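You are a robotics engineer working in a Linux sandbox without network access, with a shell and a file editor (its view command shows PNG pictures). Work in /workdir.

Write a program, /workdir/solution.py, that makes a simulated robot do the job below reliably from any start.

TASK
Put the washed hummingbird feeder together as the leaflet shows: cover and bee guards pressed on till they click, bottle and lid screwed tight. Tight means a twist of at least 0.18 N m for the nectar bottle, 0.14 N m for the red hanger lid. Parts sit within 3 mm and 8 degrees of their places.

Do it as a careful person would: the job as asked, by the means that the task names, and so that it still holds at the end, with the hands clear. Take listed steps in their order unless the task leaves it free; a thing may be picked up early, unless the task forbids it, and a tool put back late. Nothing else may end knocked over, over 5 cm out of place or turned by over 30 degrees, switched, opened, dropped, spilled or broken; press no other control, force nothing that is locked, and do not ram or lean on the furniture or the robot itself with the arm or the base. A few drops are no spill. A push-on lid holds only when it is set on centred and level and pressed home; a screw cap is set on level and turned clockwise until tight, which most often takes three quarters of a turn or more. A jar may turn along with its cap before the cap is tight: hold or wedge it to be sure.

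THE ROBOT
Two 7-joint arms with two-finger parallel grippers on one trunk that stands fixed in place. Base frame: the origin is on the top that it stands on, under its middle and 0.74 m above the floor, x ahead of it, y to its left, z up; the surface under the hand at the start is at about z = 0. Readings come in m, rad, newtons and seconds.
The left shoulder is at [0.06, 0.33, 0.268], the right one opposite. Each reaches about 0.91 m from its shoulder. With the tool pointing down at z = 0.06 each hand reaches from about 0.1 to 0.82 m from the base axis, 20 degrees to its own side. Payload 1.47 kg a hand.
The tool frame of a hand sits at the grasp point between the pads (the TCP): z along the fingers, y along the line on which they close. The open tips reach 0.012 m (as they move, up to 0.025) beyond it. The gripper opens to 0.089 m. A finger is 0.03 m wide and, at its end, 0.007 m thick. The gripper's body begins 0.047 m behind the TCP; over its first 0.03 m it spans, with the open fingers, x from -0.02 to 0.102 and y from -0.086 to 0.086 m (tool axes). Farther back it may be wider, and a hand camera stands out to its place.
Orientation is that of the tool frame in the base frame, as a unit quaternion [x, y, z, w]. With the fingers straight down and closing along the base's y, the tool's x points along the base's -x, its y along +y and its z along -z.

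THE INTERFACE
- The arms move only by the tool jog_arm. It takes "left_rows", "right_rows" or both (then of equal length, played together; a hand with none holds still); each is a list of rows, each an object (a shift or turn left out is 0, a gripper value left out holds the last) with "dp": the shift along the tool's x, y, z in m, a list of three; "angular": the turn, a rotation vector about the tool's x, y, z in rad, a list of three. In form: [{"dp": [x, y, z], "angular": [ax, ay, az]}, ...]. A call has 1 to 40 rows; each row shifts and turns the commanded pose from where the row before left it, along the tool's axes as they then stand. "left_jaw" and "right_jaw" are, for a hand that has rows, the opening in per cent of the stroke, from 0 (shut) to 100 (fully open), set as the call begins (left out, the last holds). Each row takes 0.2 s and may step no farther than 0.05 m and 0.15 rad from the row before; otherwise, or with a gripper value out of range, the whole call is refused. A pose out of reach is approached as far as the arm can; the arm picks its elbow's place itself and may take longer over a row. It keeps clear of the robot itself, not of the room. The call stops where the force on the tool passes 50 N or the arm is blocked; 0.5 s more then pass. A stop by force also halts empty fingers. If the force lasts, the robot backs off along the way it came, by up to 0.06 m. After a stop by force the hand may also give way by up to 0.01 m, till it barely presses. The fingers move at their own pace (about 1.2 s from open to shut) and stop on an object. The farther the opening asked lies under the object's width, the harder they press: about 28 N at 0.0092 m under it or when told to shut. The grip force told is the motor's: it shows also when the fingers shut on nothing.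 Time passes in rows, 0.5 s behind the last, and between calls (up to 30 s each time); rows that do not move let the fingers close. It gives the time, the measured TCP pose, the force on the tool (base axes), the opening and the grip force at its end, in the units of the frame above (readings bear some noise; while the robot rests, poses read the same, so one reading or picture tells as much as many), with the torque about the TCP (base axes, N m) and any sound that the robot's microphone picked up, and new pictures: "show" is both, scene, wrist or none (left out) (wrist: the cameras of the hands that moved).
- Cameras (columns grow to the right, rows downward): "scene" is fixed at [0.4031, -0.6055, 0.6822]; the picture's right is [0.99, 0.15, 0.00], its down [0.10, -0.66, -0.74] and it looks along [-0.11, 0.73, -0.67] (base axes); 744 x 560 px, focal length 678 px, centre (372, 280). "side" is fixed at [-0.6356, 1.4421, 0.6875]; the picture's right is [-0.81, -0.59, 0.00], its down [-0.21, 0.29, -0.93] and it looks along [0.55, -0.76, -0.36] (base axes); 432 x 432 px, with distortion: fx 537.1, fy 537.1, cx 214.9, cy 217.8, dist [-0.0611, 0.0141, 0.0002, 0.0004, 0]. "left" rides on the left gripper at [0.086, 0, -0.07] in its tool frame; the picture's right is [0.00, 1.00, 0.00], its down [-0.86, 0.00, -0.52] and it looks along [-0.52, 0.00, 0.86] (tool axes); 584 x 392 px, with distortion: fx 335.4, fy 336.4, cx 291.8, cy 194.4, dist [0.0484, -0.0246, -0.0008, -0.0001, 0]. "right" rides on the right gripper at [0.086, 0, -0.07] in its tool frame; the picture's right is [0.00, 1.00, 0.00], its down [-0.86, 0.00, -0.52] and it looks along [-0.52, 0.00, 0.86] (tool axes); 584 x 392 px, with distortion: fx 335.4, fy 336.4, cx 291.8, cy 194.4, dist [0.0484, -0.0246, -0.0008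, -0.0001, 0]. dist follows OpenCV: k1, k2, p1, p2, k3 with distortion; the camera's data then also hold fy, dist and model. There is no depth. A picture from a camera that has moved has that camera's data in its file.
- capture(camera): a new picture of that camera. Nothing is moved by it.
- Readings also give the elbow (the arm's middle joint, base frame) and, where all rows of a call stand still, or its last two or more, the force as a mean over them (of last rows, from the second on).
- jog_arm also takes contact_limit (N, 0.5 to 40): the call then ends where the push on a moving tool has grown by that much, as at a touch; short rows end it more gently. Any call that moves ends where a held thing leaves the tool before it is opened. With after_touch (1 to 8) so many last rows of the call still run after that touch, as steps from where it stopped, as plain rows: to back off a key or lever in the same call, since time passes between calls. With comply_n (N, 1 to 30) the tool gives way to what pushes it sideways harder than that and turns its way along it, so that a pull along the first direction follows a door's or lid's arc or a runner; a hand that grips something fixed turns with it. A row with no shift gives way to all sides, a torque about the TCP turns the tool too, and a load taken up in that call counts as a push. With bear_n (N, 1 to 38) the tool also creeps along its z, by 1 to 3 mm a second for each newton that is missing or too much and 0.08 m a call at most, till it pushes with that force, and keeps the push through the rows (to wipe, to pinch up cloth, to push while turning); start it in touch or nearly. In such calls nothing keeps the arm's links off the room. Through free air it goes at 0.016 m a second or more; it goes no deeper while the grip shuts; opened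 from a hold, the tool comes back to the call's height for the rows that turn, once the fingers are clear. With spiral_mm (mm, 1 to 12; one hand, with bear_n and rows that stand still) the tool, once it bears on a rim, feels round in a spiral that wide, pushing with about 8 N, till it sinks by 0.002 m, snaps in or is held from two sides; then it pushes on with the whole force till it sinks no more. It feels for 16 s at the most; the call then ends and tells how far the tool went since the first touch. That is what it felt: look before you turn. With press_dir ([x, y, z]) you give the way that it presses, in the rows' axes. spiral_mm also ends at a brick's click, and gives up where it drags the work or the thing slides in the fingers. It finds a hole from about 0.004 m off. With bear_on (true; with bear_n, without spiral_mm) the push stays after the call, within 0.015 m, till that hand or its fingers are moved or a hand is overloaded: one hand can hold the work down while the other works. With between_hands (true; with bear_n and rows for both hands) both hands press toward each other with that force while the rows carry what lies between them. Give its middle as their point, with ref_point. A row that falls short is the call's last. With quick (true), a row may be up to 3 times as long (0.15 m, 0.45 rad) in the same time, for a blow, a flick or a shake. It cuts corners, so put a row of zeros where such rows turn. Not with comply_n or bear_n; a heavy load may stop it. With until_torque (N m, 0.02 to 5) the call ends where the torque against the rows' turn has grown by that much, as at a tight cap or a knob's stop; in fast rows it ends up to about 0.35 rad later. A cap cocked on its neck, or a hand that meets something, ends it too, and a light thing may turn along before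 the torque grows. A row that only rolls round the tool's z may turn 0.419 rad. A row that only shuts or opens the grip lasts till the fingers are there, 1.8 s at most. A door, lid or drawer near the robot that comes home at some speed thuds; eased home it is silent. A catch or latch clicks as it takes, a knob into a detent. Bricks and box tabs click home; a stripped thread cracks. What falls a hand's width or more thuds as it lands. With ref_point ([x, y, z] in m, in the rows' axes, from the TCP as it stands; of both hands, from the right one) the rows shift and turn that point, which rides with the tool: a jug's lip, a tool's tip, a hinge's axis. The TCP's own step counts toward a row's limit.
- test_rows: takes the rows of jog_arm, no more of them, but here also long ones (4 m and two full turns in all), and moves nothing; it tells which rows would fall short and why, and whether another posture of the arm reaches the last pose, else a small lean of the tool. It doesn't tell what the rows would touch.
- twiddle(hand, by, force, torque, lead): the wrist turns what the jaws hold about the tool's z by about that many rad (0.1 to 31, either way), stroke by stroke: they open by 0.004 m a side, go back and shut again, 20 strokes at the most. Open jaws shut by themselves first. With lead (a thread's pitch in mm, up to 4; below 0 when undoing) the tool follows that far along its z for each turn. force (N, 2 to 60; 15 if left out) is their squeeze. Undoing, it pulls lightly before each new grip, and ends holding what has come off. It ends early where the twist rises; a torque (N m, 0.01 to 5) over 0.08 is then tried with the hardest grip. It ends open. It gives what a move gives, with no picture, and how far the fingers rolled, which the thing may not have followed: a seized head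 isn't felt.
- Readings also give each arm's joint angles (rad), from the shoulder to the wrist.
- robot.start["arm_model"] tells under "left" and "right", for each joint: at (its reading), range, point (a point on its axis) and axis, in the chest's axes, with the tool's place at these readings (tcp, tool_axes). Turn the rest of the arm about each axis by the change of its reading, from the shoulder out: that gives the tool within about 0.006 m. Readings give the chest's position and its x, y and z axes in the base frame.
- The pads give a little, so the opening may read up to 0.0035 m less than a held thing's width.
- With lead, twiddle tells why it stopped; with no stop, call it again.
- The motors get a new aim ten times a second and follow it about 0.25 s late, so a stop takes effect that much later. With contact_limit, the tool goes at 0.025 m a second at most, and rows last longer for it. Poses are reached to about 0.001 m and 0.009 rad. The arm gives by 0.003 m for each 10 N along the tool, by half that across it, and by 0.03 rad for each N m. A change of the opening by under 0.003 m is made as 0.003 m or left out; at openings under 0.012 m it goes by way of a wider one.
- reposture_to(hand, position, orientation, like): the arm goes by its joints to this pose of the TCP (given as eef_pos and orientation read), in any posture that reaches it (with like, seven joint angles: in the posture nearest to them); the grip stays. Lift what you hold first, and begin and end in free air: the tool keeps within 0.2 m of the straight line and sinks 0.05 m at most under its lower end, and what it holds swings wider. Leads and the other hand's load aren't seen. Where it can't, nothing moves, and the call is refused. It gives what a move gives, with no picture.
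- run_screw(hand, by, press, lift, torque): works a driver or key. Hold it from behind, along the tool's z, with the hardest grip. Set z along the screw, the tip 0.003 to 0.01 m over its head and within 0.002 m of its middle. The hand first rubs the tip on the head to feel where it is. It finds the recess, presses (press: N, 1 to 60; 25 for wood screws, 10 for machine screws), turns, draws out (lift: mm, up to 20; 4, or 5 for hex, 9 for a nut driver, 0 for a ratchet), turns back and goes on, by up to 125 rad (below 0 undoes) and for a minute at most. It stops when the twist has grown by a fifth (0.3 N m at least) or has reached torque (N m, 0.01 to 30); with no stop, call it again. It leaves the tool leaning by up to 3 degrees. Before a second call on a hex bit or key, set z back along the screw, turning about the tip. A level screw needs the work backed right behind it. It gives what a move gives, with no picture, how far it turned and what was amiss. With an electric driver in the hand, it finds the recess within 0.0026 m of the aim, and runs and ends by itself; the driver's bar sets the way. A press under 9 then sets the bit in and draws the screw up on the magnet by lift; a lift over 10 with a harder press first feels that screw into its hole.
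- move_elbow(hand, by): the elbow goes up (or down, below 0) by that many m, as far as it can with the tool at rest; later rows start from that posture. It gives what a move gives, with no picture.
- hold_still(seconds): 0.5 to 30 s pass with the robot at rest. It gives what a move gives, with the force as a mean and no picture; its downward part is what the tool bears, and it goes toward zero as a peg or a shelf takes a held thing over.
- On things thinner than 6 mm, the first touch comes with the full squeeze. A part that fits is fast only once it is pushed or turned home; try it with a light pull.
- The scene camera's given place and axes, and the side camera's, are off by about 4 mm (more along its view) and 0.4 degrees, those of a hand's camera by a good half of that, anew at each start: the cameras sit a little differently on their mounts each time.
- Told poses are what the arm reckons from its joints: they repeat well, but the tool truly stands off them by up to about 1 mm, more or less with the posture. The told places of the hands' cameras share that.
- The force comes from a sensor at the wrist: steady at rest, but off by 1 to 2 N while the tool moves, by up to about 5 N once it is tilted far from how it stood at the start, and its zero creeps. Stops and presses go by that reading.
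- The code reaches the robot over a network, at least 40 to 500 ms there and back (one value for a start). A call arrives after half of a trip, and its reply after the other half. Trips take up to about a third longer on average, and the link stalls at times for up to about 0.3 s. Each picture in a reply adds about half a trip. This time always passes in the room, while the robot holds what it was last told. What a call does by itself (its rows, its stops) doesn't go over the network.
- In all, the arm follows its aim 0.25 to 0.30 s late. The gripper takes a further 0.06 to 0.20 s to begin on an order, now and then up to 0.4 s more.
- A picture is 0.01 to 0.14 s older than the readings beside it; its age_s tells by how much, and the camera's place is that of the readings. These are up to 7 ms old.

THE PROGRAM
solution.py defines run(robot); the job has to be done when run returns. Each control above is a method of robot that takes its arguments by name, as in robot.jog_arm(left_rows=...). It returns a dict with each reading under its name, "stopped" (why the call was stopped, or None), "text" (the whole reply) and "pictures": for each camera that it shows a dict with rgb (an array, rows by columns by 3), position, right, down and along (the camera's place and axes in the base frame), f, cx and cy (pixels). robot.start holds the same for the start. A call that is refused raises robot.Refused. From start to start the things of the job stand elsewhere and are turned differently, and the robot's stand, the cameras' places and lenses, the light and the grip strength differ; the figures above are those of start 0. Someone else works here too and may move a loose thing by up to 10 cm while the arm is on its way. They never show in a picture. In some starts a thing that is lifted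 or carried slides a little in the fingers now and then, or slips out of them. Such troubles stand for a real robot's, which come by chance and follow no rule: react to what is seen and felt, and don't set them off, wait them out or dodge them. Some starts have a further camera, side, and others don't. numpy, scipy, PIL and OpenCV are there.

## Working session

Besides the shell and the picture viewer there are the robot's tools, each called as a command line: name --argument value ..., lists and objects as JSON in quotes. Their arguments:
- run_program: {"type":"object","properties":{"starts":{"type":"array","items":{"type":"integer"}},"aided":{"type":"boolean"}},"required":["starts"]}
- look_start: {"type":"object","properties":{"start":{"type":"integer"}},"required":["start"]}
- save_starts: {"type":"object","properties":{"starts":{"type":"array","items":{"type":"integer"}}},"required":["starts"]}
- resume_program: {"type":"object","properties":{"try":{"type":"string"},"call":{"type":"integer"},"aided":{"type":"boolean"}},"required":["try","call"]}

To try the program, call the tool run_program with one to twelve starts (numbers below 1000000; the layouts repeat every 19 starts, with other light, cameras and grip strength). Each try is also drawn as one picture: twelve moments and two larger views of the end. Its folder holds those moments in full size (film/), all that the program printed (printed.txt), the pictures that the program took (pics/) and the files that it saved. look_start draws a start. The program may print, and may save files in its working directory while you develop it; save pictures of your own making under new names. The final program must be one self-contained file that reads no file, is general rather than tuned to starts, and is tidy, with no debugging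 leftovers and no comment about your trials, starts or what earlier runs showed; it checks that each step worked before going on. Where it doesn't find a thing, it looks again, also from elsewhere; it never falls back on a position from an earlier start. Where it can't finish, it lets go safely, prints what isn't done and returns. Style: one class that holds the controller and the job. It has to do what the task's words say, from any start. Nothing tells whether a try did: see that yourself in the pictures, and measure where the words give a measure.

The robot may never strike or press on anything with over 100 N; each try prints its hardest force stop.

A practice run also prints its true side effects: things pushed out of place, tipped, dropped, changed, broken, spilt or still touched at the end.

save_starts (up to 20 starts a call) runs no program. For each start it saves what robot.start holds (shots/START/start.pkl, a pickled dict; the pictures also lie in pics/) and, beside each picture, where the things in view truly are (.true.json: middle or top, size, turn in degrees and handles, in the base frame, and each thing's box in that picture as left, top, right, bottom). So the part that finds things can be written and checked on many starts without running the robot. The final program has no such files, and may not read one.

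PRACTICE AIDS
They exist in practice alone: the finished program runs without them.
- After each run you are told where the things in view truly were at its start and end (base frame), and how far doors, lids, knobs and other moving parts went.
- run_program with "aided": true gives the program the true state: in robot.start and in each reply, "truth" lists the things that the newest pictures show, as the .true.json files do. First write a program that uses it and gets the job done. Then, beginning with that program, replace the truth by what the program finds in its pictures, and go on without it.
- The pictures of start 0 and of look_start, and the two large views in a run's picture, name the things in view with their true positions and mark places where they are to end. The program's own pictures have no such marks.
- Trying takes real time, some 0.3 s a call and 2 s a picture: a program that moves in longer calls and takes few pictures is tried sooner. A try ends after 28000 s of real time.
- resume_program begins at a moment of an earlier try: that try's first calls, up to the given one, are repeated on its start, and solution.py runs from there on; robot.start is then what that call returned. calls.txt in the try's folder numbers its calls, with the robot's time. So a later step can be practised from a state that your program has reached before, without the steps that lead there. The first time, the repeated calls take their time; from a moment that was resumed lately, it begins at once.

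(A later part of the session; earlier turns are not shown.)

```bash
cd /workdir; cat src/15_room.py src/20_move.py
```

```text
    # --------------------------------------------------------------- clearance

    @staticmethod
    def hand_balls(tool, gap):
        finger = FINGER + [0, gap / 2, tip_depth(gap), 0]
        balls = np.r_[finger, finger * [1, -1, 1, 1], HAND]
        return np.c_[placed(tool, balls[:, :3]), balls[:, 3]]

    @staticmethod
    def part_balls(kind, pose):
        points = np.vstack([rings((1e3 * radius, 1e3 * low), (1e3 * radius, 1e3 * high), points=12)
                            for radius, low, high in BULK[kind]])
        return np.c_[placed(pose, points), np.zeros(len(points))]

    def column_balls(self, hand):
        return np.linspace([*self.shoulder(hand)[:2], 0.005, 0.064], [*self.shoulder(hand), 0.054], 10)

    def arm_balls(self, hand, joints):
        """The tool's pose at these angles, and balls round the links that move."""
        tool, points, axes = self.forward(hand, joints)
        shoulder, upper, elbow, wrist = points[1:5]
        bulges = 0.062 * np.sign(axes[0, 2]) * axes
        fore = wrist + axes[4] * (axes[4] @ (elbow - wrist))
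        middle, lower = (shoulder + upper) / 2, (fore + wrist) / 2
        centres = [shoulder + bulges[1], (shoulder + middle) / 2 + bulges[1], middle, upper,
                   elbow - bulges[3], fore - bulges[3] / 2, (fore + lower) / 2, lower,
                   (lower + wrist) / 2 - bulges[5], wrist - bulges[5], wrist, points[6] - 0.1 * tool[1][:, 2]]
        return tool, np.c_[centres, np.full(len(centres), 0.062)]

    def robot_balls(self, hand, joints=None):
        """Balls round an arm, its hand and what that holds."""
        tool, arm = self.arm_balls(hand, self.joints(hand) if joints is None else joints)
        part = self.held[hand]
        load = [self.part_balls(part.kind, chained(tool, part.in_hand))] if part else []
        return np.vstack([arm, self.hand_balls(tool, self.gap(hand)), *load])

    @staticmethod
    def between(first, second):
        """The least distance between two sets of balls."""
        return float((cdist(first[:, :3], second[:, :3]) - first[:, 3:] - second[:, 3]).min())

    def from_leaflet(self, points):
        """How far points are from the leaflet and from the wall that it stands against."""
        if self.leaflet is None:
            return np.full(len(points), np.inf)
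        local = placed(inverse(self.leaflet), points)
        front = (local + [0, LEAFLET[1], 0]) @ np.cross([1, 0, 0], SHEET)
        side = np.abs(local[:, 0]) - LEAFLET[0]
        profile = np.maximum(front, local[:, 2] - LEAFLET[2])
        sheet = np.hypot(np.maximum(side, 0), np.maximum(profile, 0)) + np.minimum(np.maximum(side, profile), 0)
        return np.minimum(sheet - 0.008, self.wall[1] - points @ self.wall[0])

    def note_leaflet(self, pose):
        """Enter the leaflet, and the wall: that is behind it, and behind the arms as they stand."""
        toward = level(azimuth(pose[1][:, 1]) - wrapped(azimuth(pose[1][:, 1]), np.pi / 2))
        rear = placed(pose, grid((-1, 1), (1,), (0,)) * LEAFLET) @ toward
        arms = np.vstack([self.robot_balls(hand) for hand in HANDS])
        self.leaflet, self.wall = pose, (toward, max(*rear, *(arms[:, :3] @ toward + arms[:, 3])))

    def from_parts(self, points, skip=()):
        """How far points are from the parts that no hand holds."""
        distances = np.full(len(points), np.inf)
        for part in self.parts:
            if part not in skip and part not in self.held.values():
                local = (points - part.pose[0]) @ part.pose[1]
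                reach = np.hypot(local[:, 0], local[:, 1])
                for radius, low, high in BULK[part.kind]:
                    beside, beyond = reach - radius, np.maximum(low - local[:, 2], local[:, 2] - high)
                    outside = np.hypot(np.maximum(beside, 0), np.maximum(beyond, 0))
                    distances = np.minimum(distances, outside + np.minimum(np.maximum(beside, beyond), 0))
        return distances

    def room(self, balls, skip=()):
        """How much room balls have from the parts, the leaflet, the wall and the robot's stand."""
        things = np.minimum(self.from_parts(balls[:, :3], skip), self.from_leaflet(balls[:, :3]))
        return min((things - balls[:, 3]).min(), self.between(balls, self.stand))

    def arm_room(self, arm):
        """How much room the links have; those at the shoulder sit on the stand."""
        return min(self.room(arm[3:]), (self.from_leaflet(arm[:3, :3]) - arm[:3, 3]).min())

    def passage(self, hand, joints):
        """How much room an arm has in this posture, from the table and from itself too."""
        balls = self.robot_balls(hand, joints)
        return min(self.arm_room(balls), (balls[:, 2] - balls[:, 3]).min(), self.between(balls[:3], balls[12:]))
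    # ------------------------------------------------------------------ motion

    def jog(self, hand, pose=None, gap=None, step=0.03, swing=0.12, still=0, **options):
        """Move a tool straight to a pose, step by step; tell why it stopped, or None."""
        position, rotation = self.tool(hand)
        rows = []
        if pose is not None:
            shift, twist = pose[0] - position, rotation.T @ turn_between(rotation, pose[1])
            number = int(max(np.linalg.norm(shift) / step, np.linalg.norm(twist) / swing)) + 1
            rows = [dict(dp=((rotation @ turn(twist * k / number)).T @ shift / number).tolist(),
                         angular=(twist / number).tolist()) for k in range(number)]
        rows += [dict(dp=[0, 0, 0])] * max(still, not rows)
        if gap is not None:
            options[hand + "_jaw"] = float(np.clip(100 * gap / STROKE, 0, 100))
        for first in range(0, len(rows), 40):
            reply = self.call("jog_arm", **{hand + "_rows": rows[first:first + 40]}, **options)
            if reply["stopped"]:
                return reply["stopped"]
        return None

    def look(self, hand, pose=None, **options):
        """Move to a pose, if one is given, come to rest and take a picture."""
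        self.jog(hand, pose, still=3, show="wrist", **options)
        return self.view(self.readings["pictures"][hand], hand)

    def swing(self, hand, joints):
        """Go by the joints to these angles."""
        position, rotation = self.forward(hand, joints)[0]
        return self.call("reposture_to", hand=hand, position=position.tolist(), like=joints.tolist(),
                         orientation=Rotation.from_matrix(rotation).as_quat().tolist())["stopped"]


    def align(self, hand, pose):
        """Close in on a pose from above till the tool stands right over it."""
        for above in (0.006, 0.0045, 0.003, 0.0015, 0):
            self.jog(hand, raised(pose, above), step=0.015, still=2)
            if apart(self.tool(hand)[0], pose[0]) < 0.00035:
                break

    def lift(self, hand, by, **options):
        return self.jog(hand, raised(self.tool(hand), by), **options)

    def lower(self, hand, by, touch):
        """Go straight down, gently, till the tool touches with this force."""
        return self.lift(hand, -by, step=0.002, contact_limit=touch)

    # ------------------------------------------------------------------ travel

    def postures(self, hand, poses):
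        """Joint angles, one set for each pose, in which the arm is clear of the room; or None."""
        if any(np.linalg.norm(placed(pose, [0, 0, -0.247]) - self.shoulder(hand)) > 0.71 for pose in poses):
            return None
        for swivel in (0, 0.5, -0.5, 1.0, -1.0, 1.5, -1.5):
            found = []
            for pose in poses:
                joints = self.solve(hand, pose, swivel, found[-1] if found else None)
                if joints is None or abs(joints[5]) < 0.3 or (found and np.abs(joints - found[-1]).max() > 1.2):
                    break
                tool, arm = self.arm_balls(hand, joints)
                if min(self.arm_room(arm), self.between(arm[:3], self.hand_balls(tool, STROKE))) < 0.012:
                    break
                found.append(joints)
            else:
                return found
        return None

    def sweep(self, hand, first, second):
        """Postures close together along the way by the joints from one posture to another."""
        length = np.abs(second - first) @ [0.7, 0.7, 0.5, 0.6, 0.25, 0.3, 0.12]
        return np.linspace(first, second, int(length / 0.025) + 2)

    def detours(self, hand, joints):
        """Postures above this one or drawn back from it."""
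        position, rotation = self.forward(hand, joints)[0]
        out = azimuth(position - self.shoulder(hand))
        found = [self.solve(hand, (position + by * UP, rotation), near=joints) for by in (0.05, 0.12, 0.25)]
        for reach, height in ((0.45, 0.2), (0.3, 0.2), (0.45, 0.38), (0.36, 0.5)):
            back = self.solve(hand, (self.shoulder(hand) * [1, 1, 0] + reach * level(out) + height * UP, heading(out)))
            found.append(None if back is None else np.r_[back[:6], joints[6]])
        return [joints for joints in found if joints is not None]

    def route(self, hand, goal, avoid=None):
        """Postures through which an arm reaches a goal without touching anything, or None."""
        def room(joints):
            spare = self.passage(hand, joints)
            return spare if avoid is None else min(spare, self.between(self.robot_balls(hand, joints), avoid))

        @lru_cache(maxsize=None)
        def passable(first, second):
            way = self.sweep(hand, stops[first], stops[second])
            ends = [room(way[0]) if first == 0 else np.inf, room(way[-1]) if second == 1 else np.inf]
            steps = np.arange(len(way))
            needed = np.minimum(np.minimum(ends[0] - 0.002 + 0.002 * steps, ends[1] - 0.002 + 0.002 * steps[::-1]), 0.02)
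            return all(room(way[index]) >= needed[index] for index in np.argsort(np.abs(steps - len(way) / 2) % 4))

        stops = [self.joints(hand), goal]
        if passable(0, 1):
            return [goal]
        stops += self.detours(hand, stops[0]) + self.detours(hand, goal)
        ways = [(0, *between, 1) for length in (1, 2) for between in permutations(range(2, len(stops)), length)]
        ways.sort(key=lambda way: np.linalg.norm(np.diff([stops[index] for index in way], axis=0), axis=1).sum() + 0.2 * len(way))
        for way in ways:
            if all(passable(*leg) for leg in zip(way, way[1:])):
                return [stops[index] for index in way[1:]]
        return None

    def follow(self, hand, route):
        """Go through postures in hops short enough for the arm to keep to the checked way."""
        for goal in route:
            start = self.joints(hand)
            hops = int(np.abs(goal - start)[:6].max() / 1.0) + 1
            for joints in np.linspace(start, goal, hops + 1)[1:]:
                if self.swing(hand, joints):
                    raise Setback(f"the {hand} arm was stopped on its way")

    def make_way(self, hand, balls):
        """Park an arm, if need be, where it is well clear of these balls."""
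        if self.between(self.robot_balls(hand), balls) > 0.05:
            return
        now, outward, options = self.joints(hand), np.sign(self.shoulder(hand)[1]), []
        for angle, (reach, height) in product((60, 90, 30, 0, 120, -30), ((0.33, 0.3), (0.33, 0.5), (0.55, 0.45))):
            out = outward * angle * DEGREE
            spot = self.shoulder(hand) * [1, 1, 0] + reach * level(out) + height * UP
            for joints in self.postures(hand, [(spot, heading(out))]) or ():
                joints = np.r_[joints[:6], now[6] / 2]
                if self.passage(hand, joints) > 0.025:
                    options.append((min(self.between(self.robot_balls(hand, joints), balls), 0.25), joints))
        other = self.robot_balls(HANDS[hand == "left"])
        for _, joints in sorted(options, key=lambda option: -option[0]):
            route = self.route(hand, joints, other)
            if route:
                return self.follow(hand, route)
        raise Setback(f"the {hand} arm finds no place out of the way")

    def travel(self, hand, postures):
        """Bring an arm to the first of these postures, with the other arm clear of them all."""
        near = np.abs(postures[0] - self.joints(hand)).max() < 0.15
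        route = [] if near else self.route(hand, postures[0])
        if route is None:
            raise Setback(f"the {hand} arm finds no free way")
        stops = [self.joints(hand), *route, *postures]
        way = [joints for leg in zip(stops, stops[1:]) for joints in self.sweep(hand, *leg)[::-4]]
        self.make_way(HANDS[hand == "left"], np.vstack([self.robot_balls(hand, joints) for joints in way]))
        self.follow(hand, route)

    def choose(self, options, gap, skip=(), margin=0.001):
        """The cheapest of these (cost, hand, tool poses) that is free and in reach, with its postures."""
        ranked = []
        for cost, hand, poses in options:
            room = min(self.room(self.hand_balls(pose, gap), skip) for pose in poses)
            twist = np.linalg.norm(turn_between(self.tool(hand)[1], poses[0][1]))
            if room > margin:
                ranked.append((cost + 0.1 * twist + 60 * max(0.012 - room, 0), hand, poses))
        for _, hand, poses in sorted(ranked, key=lambda option: option[0]):
            postures = self.postures(hand, poses)
            if postures:
                return SimpleNamespace(hand=hand, poses=poses, postures=postures)
        return None
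```

```bash
cd /workdir; cat src/30_see.py src/40_find.py
```

```text
    # ----------------------------------------------------------------- cameras

    def view(self, picture, hand=None):
        """A picture with its camera's pose, and a mask of what the own fingers hide."""
        axes = np.array([picture["right"], picture["down"], picture["along"]], float).T
        view = SimpleNamespace(
            rgb=np.asarray(picture["rgb"], np.float32), hand=hand,
            camera=(np.array(picture["position"], float), Rotation.from_matrix(axes).as_matrix()),
            focal=np.array([picture["f"], picture.get("fy", picture["f"])]),
            centre=np.array([picture["cx"], picture["cy"]]),
            lens=np.array(picture.get("dist", np.zeros(5)), float))
        view.hidden = np.zeros(view.rgb.shape[:2], np.uint8)
        if hand:
            view.tool = self.tool(hand)[0], view.camera[1] @ MOUNT[1].T
            view.gap = self.gap(hand)
            view.camera = chained(view.tool, self.mounts[hand])
            for side in (1, -1):
                pad = np.array([0, view.gap / 2, tip_depth(view.gap)])
                for box in (grid((-0.016, 0.016), (0, 0.009), (0, -0.06)),
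                            grid((-0.016, 0.016), (0, 0.016), (-0.015, -0.06)),
                            np.r_[grid((-0.02, 0.02), (0, 0.02), (-0.03,)), grid((-0.02, 0.02), (0, 0.05), (-0.06,))]):
                    self.hide(view, placed(view.tool, (box + pad) * [1, side, 1]))
        return view

    def hide(self, view, points):
        """Mask the part of a picture that a convex solid covers."""
        pixels = self.project(view, points)
        pixels = pixels[np.isfinite(pixels).all(axis=1)]
        if len(pixels) > 2:
            corners = cv2.convexHull(np.round(pixels).astype(np.int32))
            cv2.fillConvexPoly(view.hidden, corners, 1)
            cv2.polylines(view.hidden, [corners], True, 1, 5)

    @staticmethod
    def project(view, points):
        """The pixels of points; not a number for points behind the camera."""
        x, y, z = np.moveaxis((np.asarray(points) - view.camera[0]) @ view.camera[1], -1, 0)
        z = np.where(z > 0.01, z, np.nan)
        x, y = x / z, y / z
        square = np.minimum(x * x + y * y, 1.5)
        k1, k2, p1, p2, k3 = view.lens
        stretch = 1 + square * (k1 + square * (k2 + square * k3))
        return view.centre + view.focal * np.stack([
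            x * stretch + 2 * p1 * x * y + p2 * (square + 2 * x * x),
            y * stretch + 2 * p2 * x * y + p1 * (square + 2 * y * y)], axis=-1)

    @staticmethod
    def unproject(view, pixels, height):
        """Where the rays through pixels meet the level plane at this height."""
        matrix = np.r_[np.c_[np.diag(view.focal), view.centre], [UP]]
        flat = cv2.undistortPoints(np.array(pixels, float).reshape(-1, 1, 2), matrix, view.lens)[:, 0]
        rays = np.c_[flat, np.ones(len(flat))] @ view.camera[1].T
        return view.camera[0] + rays * ((height - view.camera[0][2]) / rays[:, 2])[:, None]

    @staticmethod
    def sample(image, pixels):
        pixels = np.nan_to_num(pixels, nan=-9.0)
        return map_coordinates(image, [pixels[..., 1], pixels[..., 0]], order=1, mode="nearest")

    def shows(self, view, pixels):
        """Which pixels lie in the picture and are not masked."""
        pixels = np.nan_to_num(pixels, nan=-9.0)
        inside = ((pixels > 3) & (pixels < np.array(view.hidden.shape[::-1]) - 4)).all(axis=-1)
        return inside & (self.sample(view.hidden, pixels) == 0)

    # ---------------------------------------------------------------- outlines

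    def contour(self, view, points):
        """Points along the outline of a convex solid, their outward normals in the
        picture, and a function that tells how far outside it any pixels lie."""
        pixels = self.project(view, points)
        if not np.isfinite(pixels).all():
            return np.zeros((0, 3)), np.zeros((0, 2)), lambda others: np.full(len(others), np.inf)
        first = cv2.convexHull(pixels.astype(np.float32), returnPoints=False)[:, 0]
        second = np.roll(first, -1)
        sides = pixels[second] - pixels[first]
        lengths = np.linalg.norm(sides, axis=1) + 1e-9
        normals = sides[:, ::-1] * [1, -1] / lengths[:, None]
        normals *= np.sign(np.sum(normals * (pixels[first] - pixels.mean(axis=0)), axis=1))[:, None]
        ends = np.cumsum(lengths)
        along = np.linspace(0, ends[-1], int(np.clip(ends[-1] / 3, 20, 160)), endpoint=False)
        side = np.searchsorted(ends, along)
        share = ((ends[side] - along) / lengths[side])[:, None]
        offsets = np.sum(normals * pixels[first], axis=1)
        return (points[first[side]] * share + points[second[side]] * (1 - share), normals[side],
                lambda others: (others @ normals.T - offsets).max(axis=1))

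    def outline(self, view, kind, pose):
        """The points where a part borders on its ground, and normals that leave the part."""
        looks, found = LOOKS[kind], []
        for name, sign in (("solids", 1), ("holes", -1)):
            contours = [self.contour(view, placed(pose, points)) for points in looks.get(name, ())]
            for own in contours:
                pixels = self.project(view, own[0])
                bare = np.ones(len(pixels), bool)
                for other in contours:
                    if other is not own:
                        bare &= sign * other[2](pixels) > -0.1
                found.append((own[0][bare], sign * own[1][bare]))
        for points, sign in looks.get("rims", ()):
            own = self.contour(view, placed(pose, points))
            found.append((own[0], sign * own[1]))
        points, normals = (np.vstack(column) for column in zip(*found))
        return points, normals

    def edges(self, image, pixels, normals, reach):
        """How far along each normal the image falls most steeply, and how steeply."""
        steps = np.arange(-reach - 1.5, reach + 1.6, 0.5)
        line = pixels[:, None] + steps[:, None] * normals[:, None]
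        across = normals[:, None, ::-1] * [0.8, -0.8]
        profile = sum(self.sample(image, line + k * across) for k in (-1, 0, 1)) / 3
        fall = np.maximum(profile[:, :-3] + profile[:, 1:-2] - profile[:, 2:-1] - profile[:, 3:], 0) / 2
        steps = steps[1:-2] + 0.25
        best = np.argmax((fall * np.exp(-0.5 * (steps / reach) ** 2))[:, 1:-1], axis=1) + 1
        before, peak, after = (fall[np.arange(len(pixels)), best + k] for k in (-1, 0, 1))
        between = np.clip(0.5 * (before - after) / np.minimum(before - 2 * peak + after, -1e-6), -1, 1)
        return steps[best] + 0.5 * between, peak

    def match(self, view, image, outline, pose, spread, reach, contrast=6.0):
        """Shift and turn a pose till its outline lies on the edges of the image.

        spread tells how far it may be off along and about the base axes. The
        result holds the pose, the share of the outline that is in sight and the
        share of that which lies on an edge.
        """
        spread, moved = np.array(spread, float), np.zeros(6)
        result = SimpleNamespace(pose=pose, seen=0.0, quality=0.0, contrast=0.0)
        for radius in (reach, max(reach * 0.6, 2), max(reach * 0.3, 2), 2, 1.5):
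            points, normals = outline(pose)
            pixels = self.project(view, points)
            shown = self.shows(view, pixels)
            if shown.sum() < 8:
                return result
            points, normals, pixels = points[shown], normals[shown], pixels[shown]
            offsets, strength = self.edges(image, pixels, normals, radius)
            motions = [*np.eye(3), *(np.cross(axis, points - pose[0]) for axis in np.eye(3))]
            slopes = np.array([np.sum((self.project(view, points + 1e-4 * motion) - pixels) * normals, axis=1)
                               for motion in motions]).T * 1e4 * spread
            step = np.zeros(6)
            for width in np.geomspace(radius, max(0.4, radius / 5), 6):
                weights = np.clip(strength / (2 * contrast), 0, 1) ** 2 / (1 + ((offsets - slopes @ step) / width) ** 2)
                weighted = slopes.T * weights
                step = np.linalg.solve(weighted @ slopes + 2 * np.eye(6), weighted @ offsets - 2 * moved)
            moved += step
            pose = pose[0] + (step * spread)[:3], turn((step * spread)[3:]) @ pose[1]
        good = (np.abs(offsets - slopes @ step) < 1.0) & (strength > contrast)
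        return SimpleNamespace(pose=pose, seen=shown.mean(), quality=good.mean(), contrast=np.median(strength))

    def fit(self, view, kind, pose, within=0.004, spread=None):
        """Match a part of this kind that lies within some distance of a pose."""
        if spread is None:
            spread = [0.02, 0.02, 0, 0, 0, 0.5 if kind in ("flower", "bottle") else 0]
        reach = max(2.5, within * view.focal[0] / np.linalg.norm(pose[0] - view.camera[0]))
        return self.match(view, view.rgb @ np.float32(LOOKS[kind]["colour"]),
                          lambda at: self.outline(view, kind, at), pose, spread, reach)

    def calibrate(self, view):
        """The camera's true place on its hand as the open fingers show it, and the match's quality."""
        bare = SimpleNamespace(**{**vars(view), "hidden": 0 * view.hidden, "camera": MOUNT})
        pad = np.array([0, view.gap / 2, tip_depth(view.gap)])
        sides = [(side, (np.linspace(*edge) + pad) * [1, side, 1]) for side in (1, -1) for edge in FINGER_EDGES]

        def outline(pose):
            normals = []
            for side, points in sides:
                pixels = self.project(bare, placed(pose, np.r_[points, [(pad + [0, 0.004, -0.01]) * [1, side, 1]]]))
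                normal = (pixels[-2] - pixels[0])[::-1] * [1, -1]
                normal *= np.sign(normal @ (pixels[0] - pixels[-1])) / np.linalg.norm(normal)
                normals += [normal] * len(points)
            return placed(pose, np.vstack([points for _, points in sides])), np.array(normals)

        darkness = -16 * np.sqrt(view.rgb.mean(axis=2))
        found = max((self.match(bare, darkness, outline, (shift, np.eye(3)), [0.01] * 3 + [0.008] * 3, 14)
                     for shift in grid((-0.003, 0.003), (-0.003, 0.003), (0,))), key=lambda match: match.quality)
        return chained(inverse(found.pose), MOUNT), found.quality

    def port_marks(self, view, pose, tops=PORTS):
        """Correct the cover's pose by the dark holes in its ports; None if too few show."""
        scale = view.focal[0] / np.linalg.norm(placed(pose, tops).mean(axis=0) - view.camera[0])
        red = view.rgb[..., 0]
        disc = cv2.getStructuringElement(cv2.MORPH_ELLIPSE, (int(0.004 * scale) | 1,) * 2)
        pits = cv2.morphologyEx(red, cv2.MORPH_BLACKHAT, disc)
        smooth = cv2.GaussianBlur(pits, (0, 0), 0.0007 * scale) * (1 - view.hidden)
        trials = [(pose[0] + shift, pose[1] @ turn(angle * UP))
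                  for angle in np.arange(-45, 45, 1.0) * DEGREE
                  for shift in grid((-0.001, 0, 0.001), (-0.001, 0, 0.001), (0,))]
        pixels = self.project(view, np.array([placed(trial, tops) for trial in trials]))
        pose = trials[int(np.argmax((np.sqrt(self.sample(smooth, pixels)) * self.shows(view, pixels)).sum(axis=1)))]
        size = int(0.0022 * scale) + 1
        window = np.stack(np.meshgrid(*[np.arange(-size, size + 0.1, 0.5)] * 2), axis=-1).reshape(-1, 2)
        marks = {}
        for index, top in enumerate(placed(pose, tops)):
            pixel = self.project(view, top)
            if not self.shows(view, pixel + window).all():
                continue
            depths = self.sample(smooth, pixel + window)
            if depths.max() > 18:
                pixels = pixel + window[np.argmax(depths)] + window
                weights = np.maximum(self.sample(pits, pixels) - 0.5 * depths.max(), 0) + 1e-9
                mark = self.unproject(view, weights @ pixels / weights.sum(), top[2])[0]
                if apart(mark, top) < 0.0015:
                    marks[index] = mark
        if len(marks) < 2:
            return None
        seen, model = np.array(list(marks.values())), placed(pose, tops[list(marks)])
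        arms, targets = model - model.mean(axis=0), seen - seen.mean(axis=0)
        twist = turn(np.arctan2(np.cross(arms, targets)[:, 2].sum(), np.sum(arms * targets)) * UP)
        pose = seen.mean(axis=0) + twist @ (pose[0] - model.mean(axis=0)), twist @ pose[1]
        return SimpleNamespace(pose=pose, marks=marks,
                               error=np.abs(placed(pose, tops[list(marks)]) - seen).max())

    # ---------------------------------------------------------- finding things

    def screen(self, view):
        """Mask what the robot, its loads and the leaflet hide of the table."""
        balls = [self.stand] + [self.robot_balls(hand) for hand in HANDS if hand != view.hand]
        circle = rings((1200, 0), points=10)
        for *centre, radius in np.vstack(balls):
            ray = centre - view.camera[0]
            facing = Rotation.align_vectors([ray], [UP])[0].as_matrix()
            if ray @ view.camera[1][:, 2] > 0.3 * np.linalg.norm(ray):
                self.hide(view, placed((centre, facing), circle * max(radius, 0.01)))
        for part in filter(None, self.held.values()):
            self.hide(view, self.part_balls(part.kind, self.carried(part))[:, :3])
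        if self.leaflet is not None:
            foot = grid((-1.05, 1.05), (-1.1, 1), (0,)) * LEAFLET
            top = grid((-1.05, 1.05), (0.4,), (1.04,)) * LEAFLET
            corners = placed(self.leaflet, np.r_[foot, top])
            self.hide(view, np.vstack([np.linspace(first, second, 12) for first in corners for second in corners]))
        return view

    def overhead(self, view, image, height, cell):
        """An image laid onto the map at this height, and the cells that it shows."""
        xs, ys = (np.arange(0, size, cell) + corner for corner, size in zip(MAP_CORNER, MAP_SIZE))
        points = np.stack(np.broadcast_arrays(xs[:, None], ys, height), axis=-1)
        pixels = np.nan_to_num(self.project(view, points), nan=-9.0).clip(-9, 9999).astype(np.float32)
        return (cv2.remap(image, pixels, None, cv2.INTER_LINEAR),
                cv2.remap(1 - view.hidden, pixels, None, cv2.INTER_NEAREST) > 0)

    def find_leaflet(self, views):
        """The leaflet's pose by its red drawings on white paper, and the votes for it."""
        cell, spots = 0.008, on_sheet(RED_SPOTS + BLANK_SPOTS)
        layers = [0] * len(spots)
        for view in views:
            rgb = cv2.GaussianBlur(view.rgb, (0, 0), 1)
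            logs = np.log(rgb + 8)
            span = view.focal[0] * 0.01 / max(np.linalg.norm(view.camera[0] - [0.5, 0, 0.1]), 0.4)
            red = cv2.GaussianBlur(np.clip((logs[..., 0] - logs[..., 1:].max(axis=2) - 0.2) / 0.3, 0, 1), (0, 0), span)
            blue = logs[..., 2] - np.median(logs[..., 2])
            pale = np.clip(2.5 - np.ptp(logs, axis=2) / 0.15, 0, 1) * np.clip(blue / 0.4 + 0.5, 0, 1)
            drawn = np.minimum(np.sqrt(red) * cv2.GaussianBlur(pale, (0, 0), 3 * span) / 0.35, 1)
            for index, spot in enumerate(spots):
                image, bias = (drawn, 0.3) if index < len(RED_SPOTS) else (pale * (1 - red) ** 2, 0.8)
                laid, shown = self.overhead(view, image, spot[2], cell)
                layers[index] = layers[index] + (laid - bias) * shown
        most, pose = -np.inf, None
        for yaw in np.arange(0, 360, 2) * DEGREE:
            votes = sum(np.roll(layer, np.round(-spot[:2] / cell).astype(int), (0, 1))
                        for layer, spot in zip(layers, spots @ turn(yaw * UP).T))
            peak = np.unravel_index(np.argmax(votes), votes.shape)
            if votes[peak] > most:
                most, pose = votes[peak], (np.r_[MAP_CORNER + cell * np.array(peak), 0], turn(yaw * UP))
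        return pose, most

    def refine_leaflet(self, view):
        sheet = on_sheet(list(product(np.linspace(-210, 210, 9), np.linspace(0, 300, 7))))
        found = self.match(view, view.rgb[..., 2], lambda at: self.contour(view, placed(at, sheet))[:2],
                           self.leaflet, [0.004, 0.004, 0, 0, 0, 0.04], 9, contrast=12)
        if found.quality * found.seen > 0.2:
            self.leaflet = found.pose

    def blobs(self, view):
        """Kinds and places of whatever has the colour and size of a part, with its excess of colour."""
        cell, plane = 0.0025, 0.012
        laid, shown = self.overhead(view, np.log(cv2.GaussianBlur(view.rgb, (0, 0), 0.8) + 8), plane, cell)
        shown = shown.astype(np.float32)
        radii = np.hypot(*np.mgrid[-35:36, -35:36]) * cell
        for kind, (inner, outer, height, least) in BLOBS.items():
            tint, means, sure = laid @ np.float32(LOOKS[kind]["colour"]) * shown, [], shown > 0
            for low, high in (inner, outer):
                ring = np.float32((radii >= low) & (radii <= high))
                cover = cv2.filter2D(shown, -1, ring / ring.sum(), borderType=cv2.BORDER_CONSTANT)
                total = cv2.filter2D(tint, -1, ring / ring.sum(), borderType=cv2.BORDER_CONSTANT)
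                means.append(total / np.maximum(cover, 0.1))
                sure &= cover > 0.5
            excess = (means[0] - means[1]) * sure
            peaks = np.argwhere((excess > least) & (excess == maximum_filter(excess, int(2 * outer[1] / cell))))
            spots = np.c_[MAP_CORNER + cell * peaks, np.full(len(peaks), plane)]
            spots += (spots - view.camera[0]) * (plane - height) / (view.camera[0][2] - plane)
            reach = cdist(spots[:, :2], [self.shoulder(hand)[:2] for hand in HANDS]).min(axis=1)
            strengths = excess[tuple(peaks.T)] / least * (reach < 0.95) * (self.from_leaflet(spots) > -0.02)
            for index in np.argsort(-strengths)[:COUNT[kind] + 4]:
                if strengths[index] > 0:
                    yield kind, spots[index] * [1, 1, 0], strengths[index]

    def fit_unturned(self, view, kind, spot):
        """Match a part near a spot, however it is turned."""
        if kind == "bottle":
            poses = [lying(spot, yaw) for yaw in np.arange(0, 360, 30) * DEGREE]
        else:
            poses = [(spot, turn(yaw * DEGREE * UP)) for yaw in ((0, 24, 48) if kind == "flower" else (0,))]
        within = 0.003 + 0.1 * BULK[kind][0][0] + 0.005 * (kind == "bottle")
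        rough = sorted((self.fit(view, kind, pose, within) for pose in poses), key=lambda found: -found.quality)
        return max(rough[:1] + [self.fit(view, kind, found.pose, within) for found in rough[:3]],
                   key=lambda found: found.quality)

    @staticmethod
    def credible(kind, found):
        if kind == "flower":
            return found.seen > 0.55 and found.quality > 0.7 and found.contrast > 35
        return found.seen > 0.5 and found.quality > 0.45 and found.contrast > 5

    def loose(self, kind):
        return [part for part in self.parts if part.kind == kind and not part.fitted]

    def fitted(self, kind):
        return [part for part in self.parts if part.kind == kind and part.fitted]

    def anchor(self):
        """The part by which the feeder is known: its uppermost large one."""
        return next((parts[0] for parts in map(self.fitted, ("cover", "perch", "basin")) if parts), None)

    def feeder(self):
        """The feeder's pose: the middle of its underside, with x toward a port."""
        anchor = self.anchor()
        return anchor.pose[0] * [1, 1, 0], anchor.pose[1]

    def relocate(self, part, pose):
        """Note where a part is; the feeder moves as one."""
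        motion = chained(pose, inverse(part.pose))
        for other in self.parts:
            if other is part or (part.fitted and other.fitted):
                other.pose = chained(motion, other.pose)

    def forget(self, part):
        self.missed[part.kind] = middle(self.carried(part), part.kind)
        self.parts.remove(part)
        self.held = {hand: None if load is part else load for hand, load in self.held.items()}

    def notice(self, view):
        """Bring the list of parts up to date with a picture."""
        self.screen(view)
        anchor, sighted = self.anchor(), []
        for kind, spot, _ in self.blobs(view):
            is_feeder = anchor is not None and kind == anchor.kind
            others = sighted + ([] if is_feeder else [part for part in self.parts if part.fitted])
            if any(apart(spot, middle(part.pose, part.kind)) < 0.8 * BULK[part.kind][0][0] + 0.005 for part in others):
                continue
            if is_feeder:
                spot += (view.camera[0] - spot) * anchor.pose[0][2] / view.camera[0][2]
            elif len(self.fitted(kind)) + sum(part.kind == kind for part in filter(None, self.held.values())) >= COUNT[kind]:
                continue
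            found = self.fit_unturned(view, kind, spot)
            if self.credible(kind, found):
                sighted.append(self.enter(view, kind, found, anchor if is_feeder else None))
        for part in list(self.parts):
            if part not in sighted and part not in self.held.values() and not part.fitted:
                found = self.fit(view, part.kind, part.pose, part.blur + self.blur(view, part.pose))
                if found.seen > 0.9 and found.quality < 0.3 and self.blur(view, part.pose) < 1.5 * part.blur + 0.006:
                    self.forget(part)
        return sighted

    @staticmethod
    def blur(view, pose):
        """How far off a place may be that this picture tells."""
        return 0.012 * np.linalg.norm(pose[0] - view.camera[0]) + (0 if view.hand else 0.005)

    def enter(self, view, kind, found, part=None):
        """Enter a sighting in the list, as a known part's or a new one's."""
        blur, spot = self.blur(view, found.pose), middle(found.pose, kind)
        part = part or next((part for part in self.loose(kind) if part not in self.held.values() and apart(
            middle(part.pose, kind), spot) < 1.2 * BULK[kind][0][0] + part.blur + blur), None)
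        if part is None:
            part = SimpleNamespace(number=next(self.numbers), kind=kind, pose=found.pose, fitted=False,
                                   blur=blur, trust=0.0, in_hand=None)
            self.parts.append(part)
        if blur <= 1.3 * part.blur or apart(middle(part.pose, kind), spot) > blur + part.blur:
            self.relocate(part, (found.pose[0], found.pose[1] if kind in ("flower", "bottle") else part.pose[1]))
            part.blur = blur
        part.trust = max(part.trust, found.quality - 10 * blur)
        return part

    def peer(self, spot, turned=0.0):
        """A picture of a spot from a hand high over it, or None if no hand can take one."""
        options = []
        for hand, tilt, aside, distance in product(HANDS, (30, 15, 45, 0, 60), (0, 0.7, -0.7, 1.5, -1.5), (0.45, 0.33)):
            rotation = heading(azimuth(spot - self.shoulder(hand)) + aside + turned, tilt * DEGREE)
            position = spot - distance * (rotation @ MOUNT[1])[:, 2] - rotation @ MOUNT[0]
            cost = abs(tilt - 30) / 100 + abs(aside) / 5 - distance + 2 * bool(self.held[hand])
            options.append((cost + apart(spot, self.shoulder(hand)), hand, [(position, rotation)]))
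        plan = self.choose(options, STROKE, margin=0.04)
        if plan is None:
            return None
        self.travel(plan.hand, plan.postures)
        return self.open_look(plan.hand)

    def open_look(self, hand, pose=None):
        """Take a picture, with an empty hand wide open; its fingers then show how the camera sits."""
        if self.held[hand]:
            return self.look(hand, pose)
        if self.gap(hand) < STROKE - 0.003:
            self.jog(hand, gap=STROKE)
        view = self.look(hand, pose)
        self.adjust_mount(view)
        return view

    def adjust_mount(self, view):
        mount, quality = self.calibrate(view)
        known = self.calibrations[view.hand]
        known.append((quality, *mount[0], *turn_between(MOUNT[1], mount[1])))
        best = np.median([entry[1:] for entry in known if entry[0] > max(known)[0] - 0.12], axis=0)
        self.mounts[view.hand] = best[:3], turn(best[3:]) @ MOUNT[1]
        view.camera = chained(view.tool, self.mounts[view.hand])

    def scene(self):
        return self.view(self.call("capture", camera="scene")["pictures"]["scene"])

    def search(self, done, near):
        """Look over the table, outward from a spot and twice over, till something is done."""
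        for turned in (0.0, 1.2):
            spots = grid(np.arange(0, 0.95, 0.07), np.arange(-0.84, 0.85, 0.07), (0.01,))
            reach = cdist(spots[:, :2], [self.shoulder(hand)[:2] for hand in HANDS]).min(axis=1)
            spots = spots[(reach > 0.08) & (reach < 0.9) & (self.from_leaflet(spots) > 0.01)]
            while len(spots) and not done():
                first = spots[np.argmin(np.linalg.norm(spots - near, axis=1))]
                distances = np.linalg.norm(spots - first, axis=1)
                view = self.peer(spots[distances < 0.18].mean(axis=0), turned)
                unseen = distances > 0.08
                if view is not None:
                    self.refine_leaflet(view)
                    self.notice(view)
                    unseen &= ~self.shows(view, self.project(view, spots[:, None] + rings((30, 0), points=4))).all(axis=1)
                    if not done():
                        self.notice(self.scene())
                spots = spots[unseen]
        return done()

    def survey(self):
        """Find the leaflet, then the parts."""
        pictures = self.readings["pictures"]
        views = [self.view(pictures[name], name if name in HANDS else None)
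                 for name in ("side", "scene", *HANDS) if name in pictures]
        for view in views[-2:]:
            self.adjust_mount(view)
        views = [self.screen(view) for view in views]
        pose, votes = self.find_leaflet(views)
        for hand in HANDS * 3:
            if votes > 9.5:
                break
            position, rotation = self.tool(hand)
            roll = turn([0, 0, -1.3 * np.sign(self.joints(hand)[6] * self.forward(hand, self.joints(hand))[2][6] @ rotation[:, 2])])
            views.append(self.screen(self.look(hand, (np.r_[position[:2], 0.38], rotation @ roll))))
            pose, votes = self.find_leaflet(views)
        self.note_leaflet(pose)
        for view in views:
            self.refine_leaflet(view)
        for view in views["side" in pictures:]:
            self.notice(view)
        self.search(lambda: all(sum(part.trust > 0.5 and part.blur < 0.008 for part in self.loose(kind)) >= number
                                for kind, number in COUNT.items()),
                    np.mean([part.pose[0] for part in self.parts] or [self.leaflet[0]], axis=0))
```

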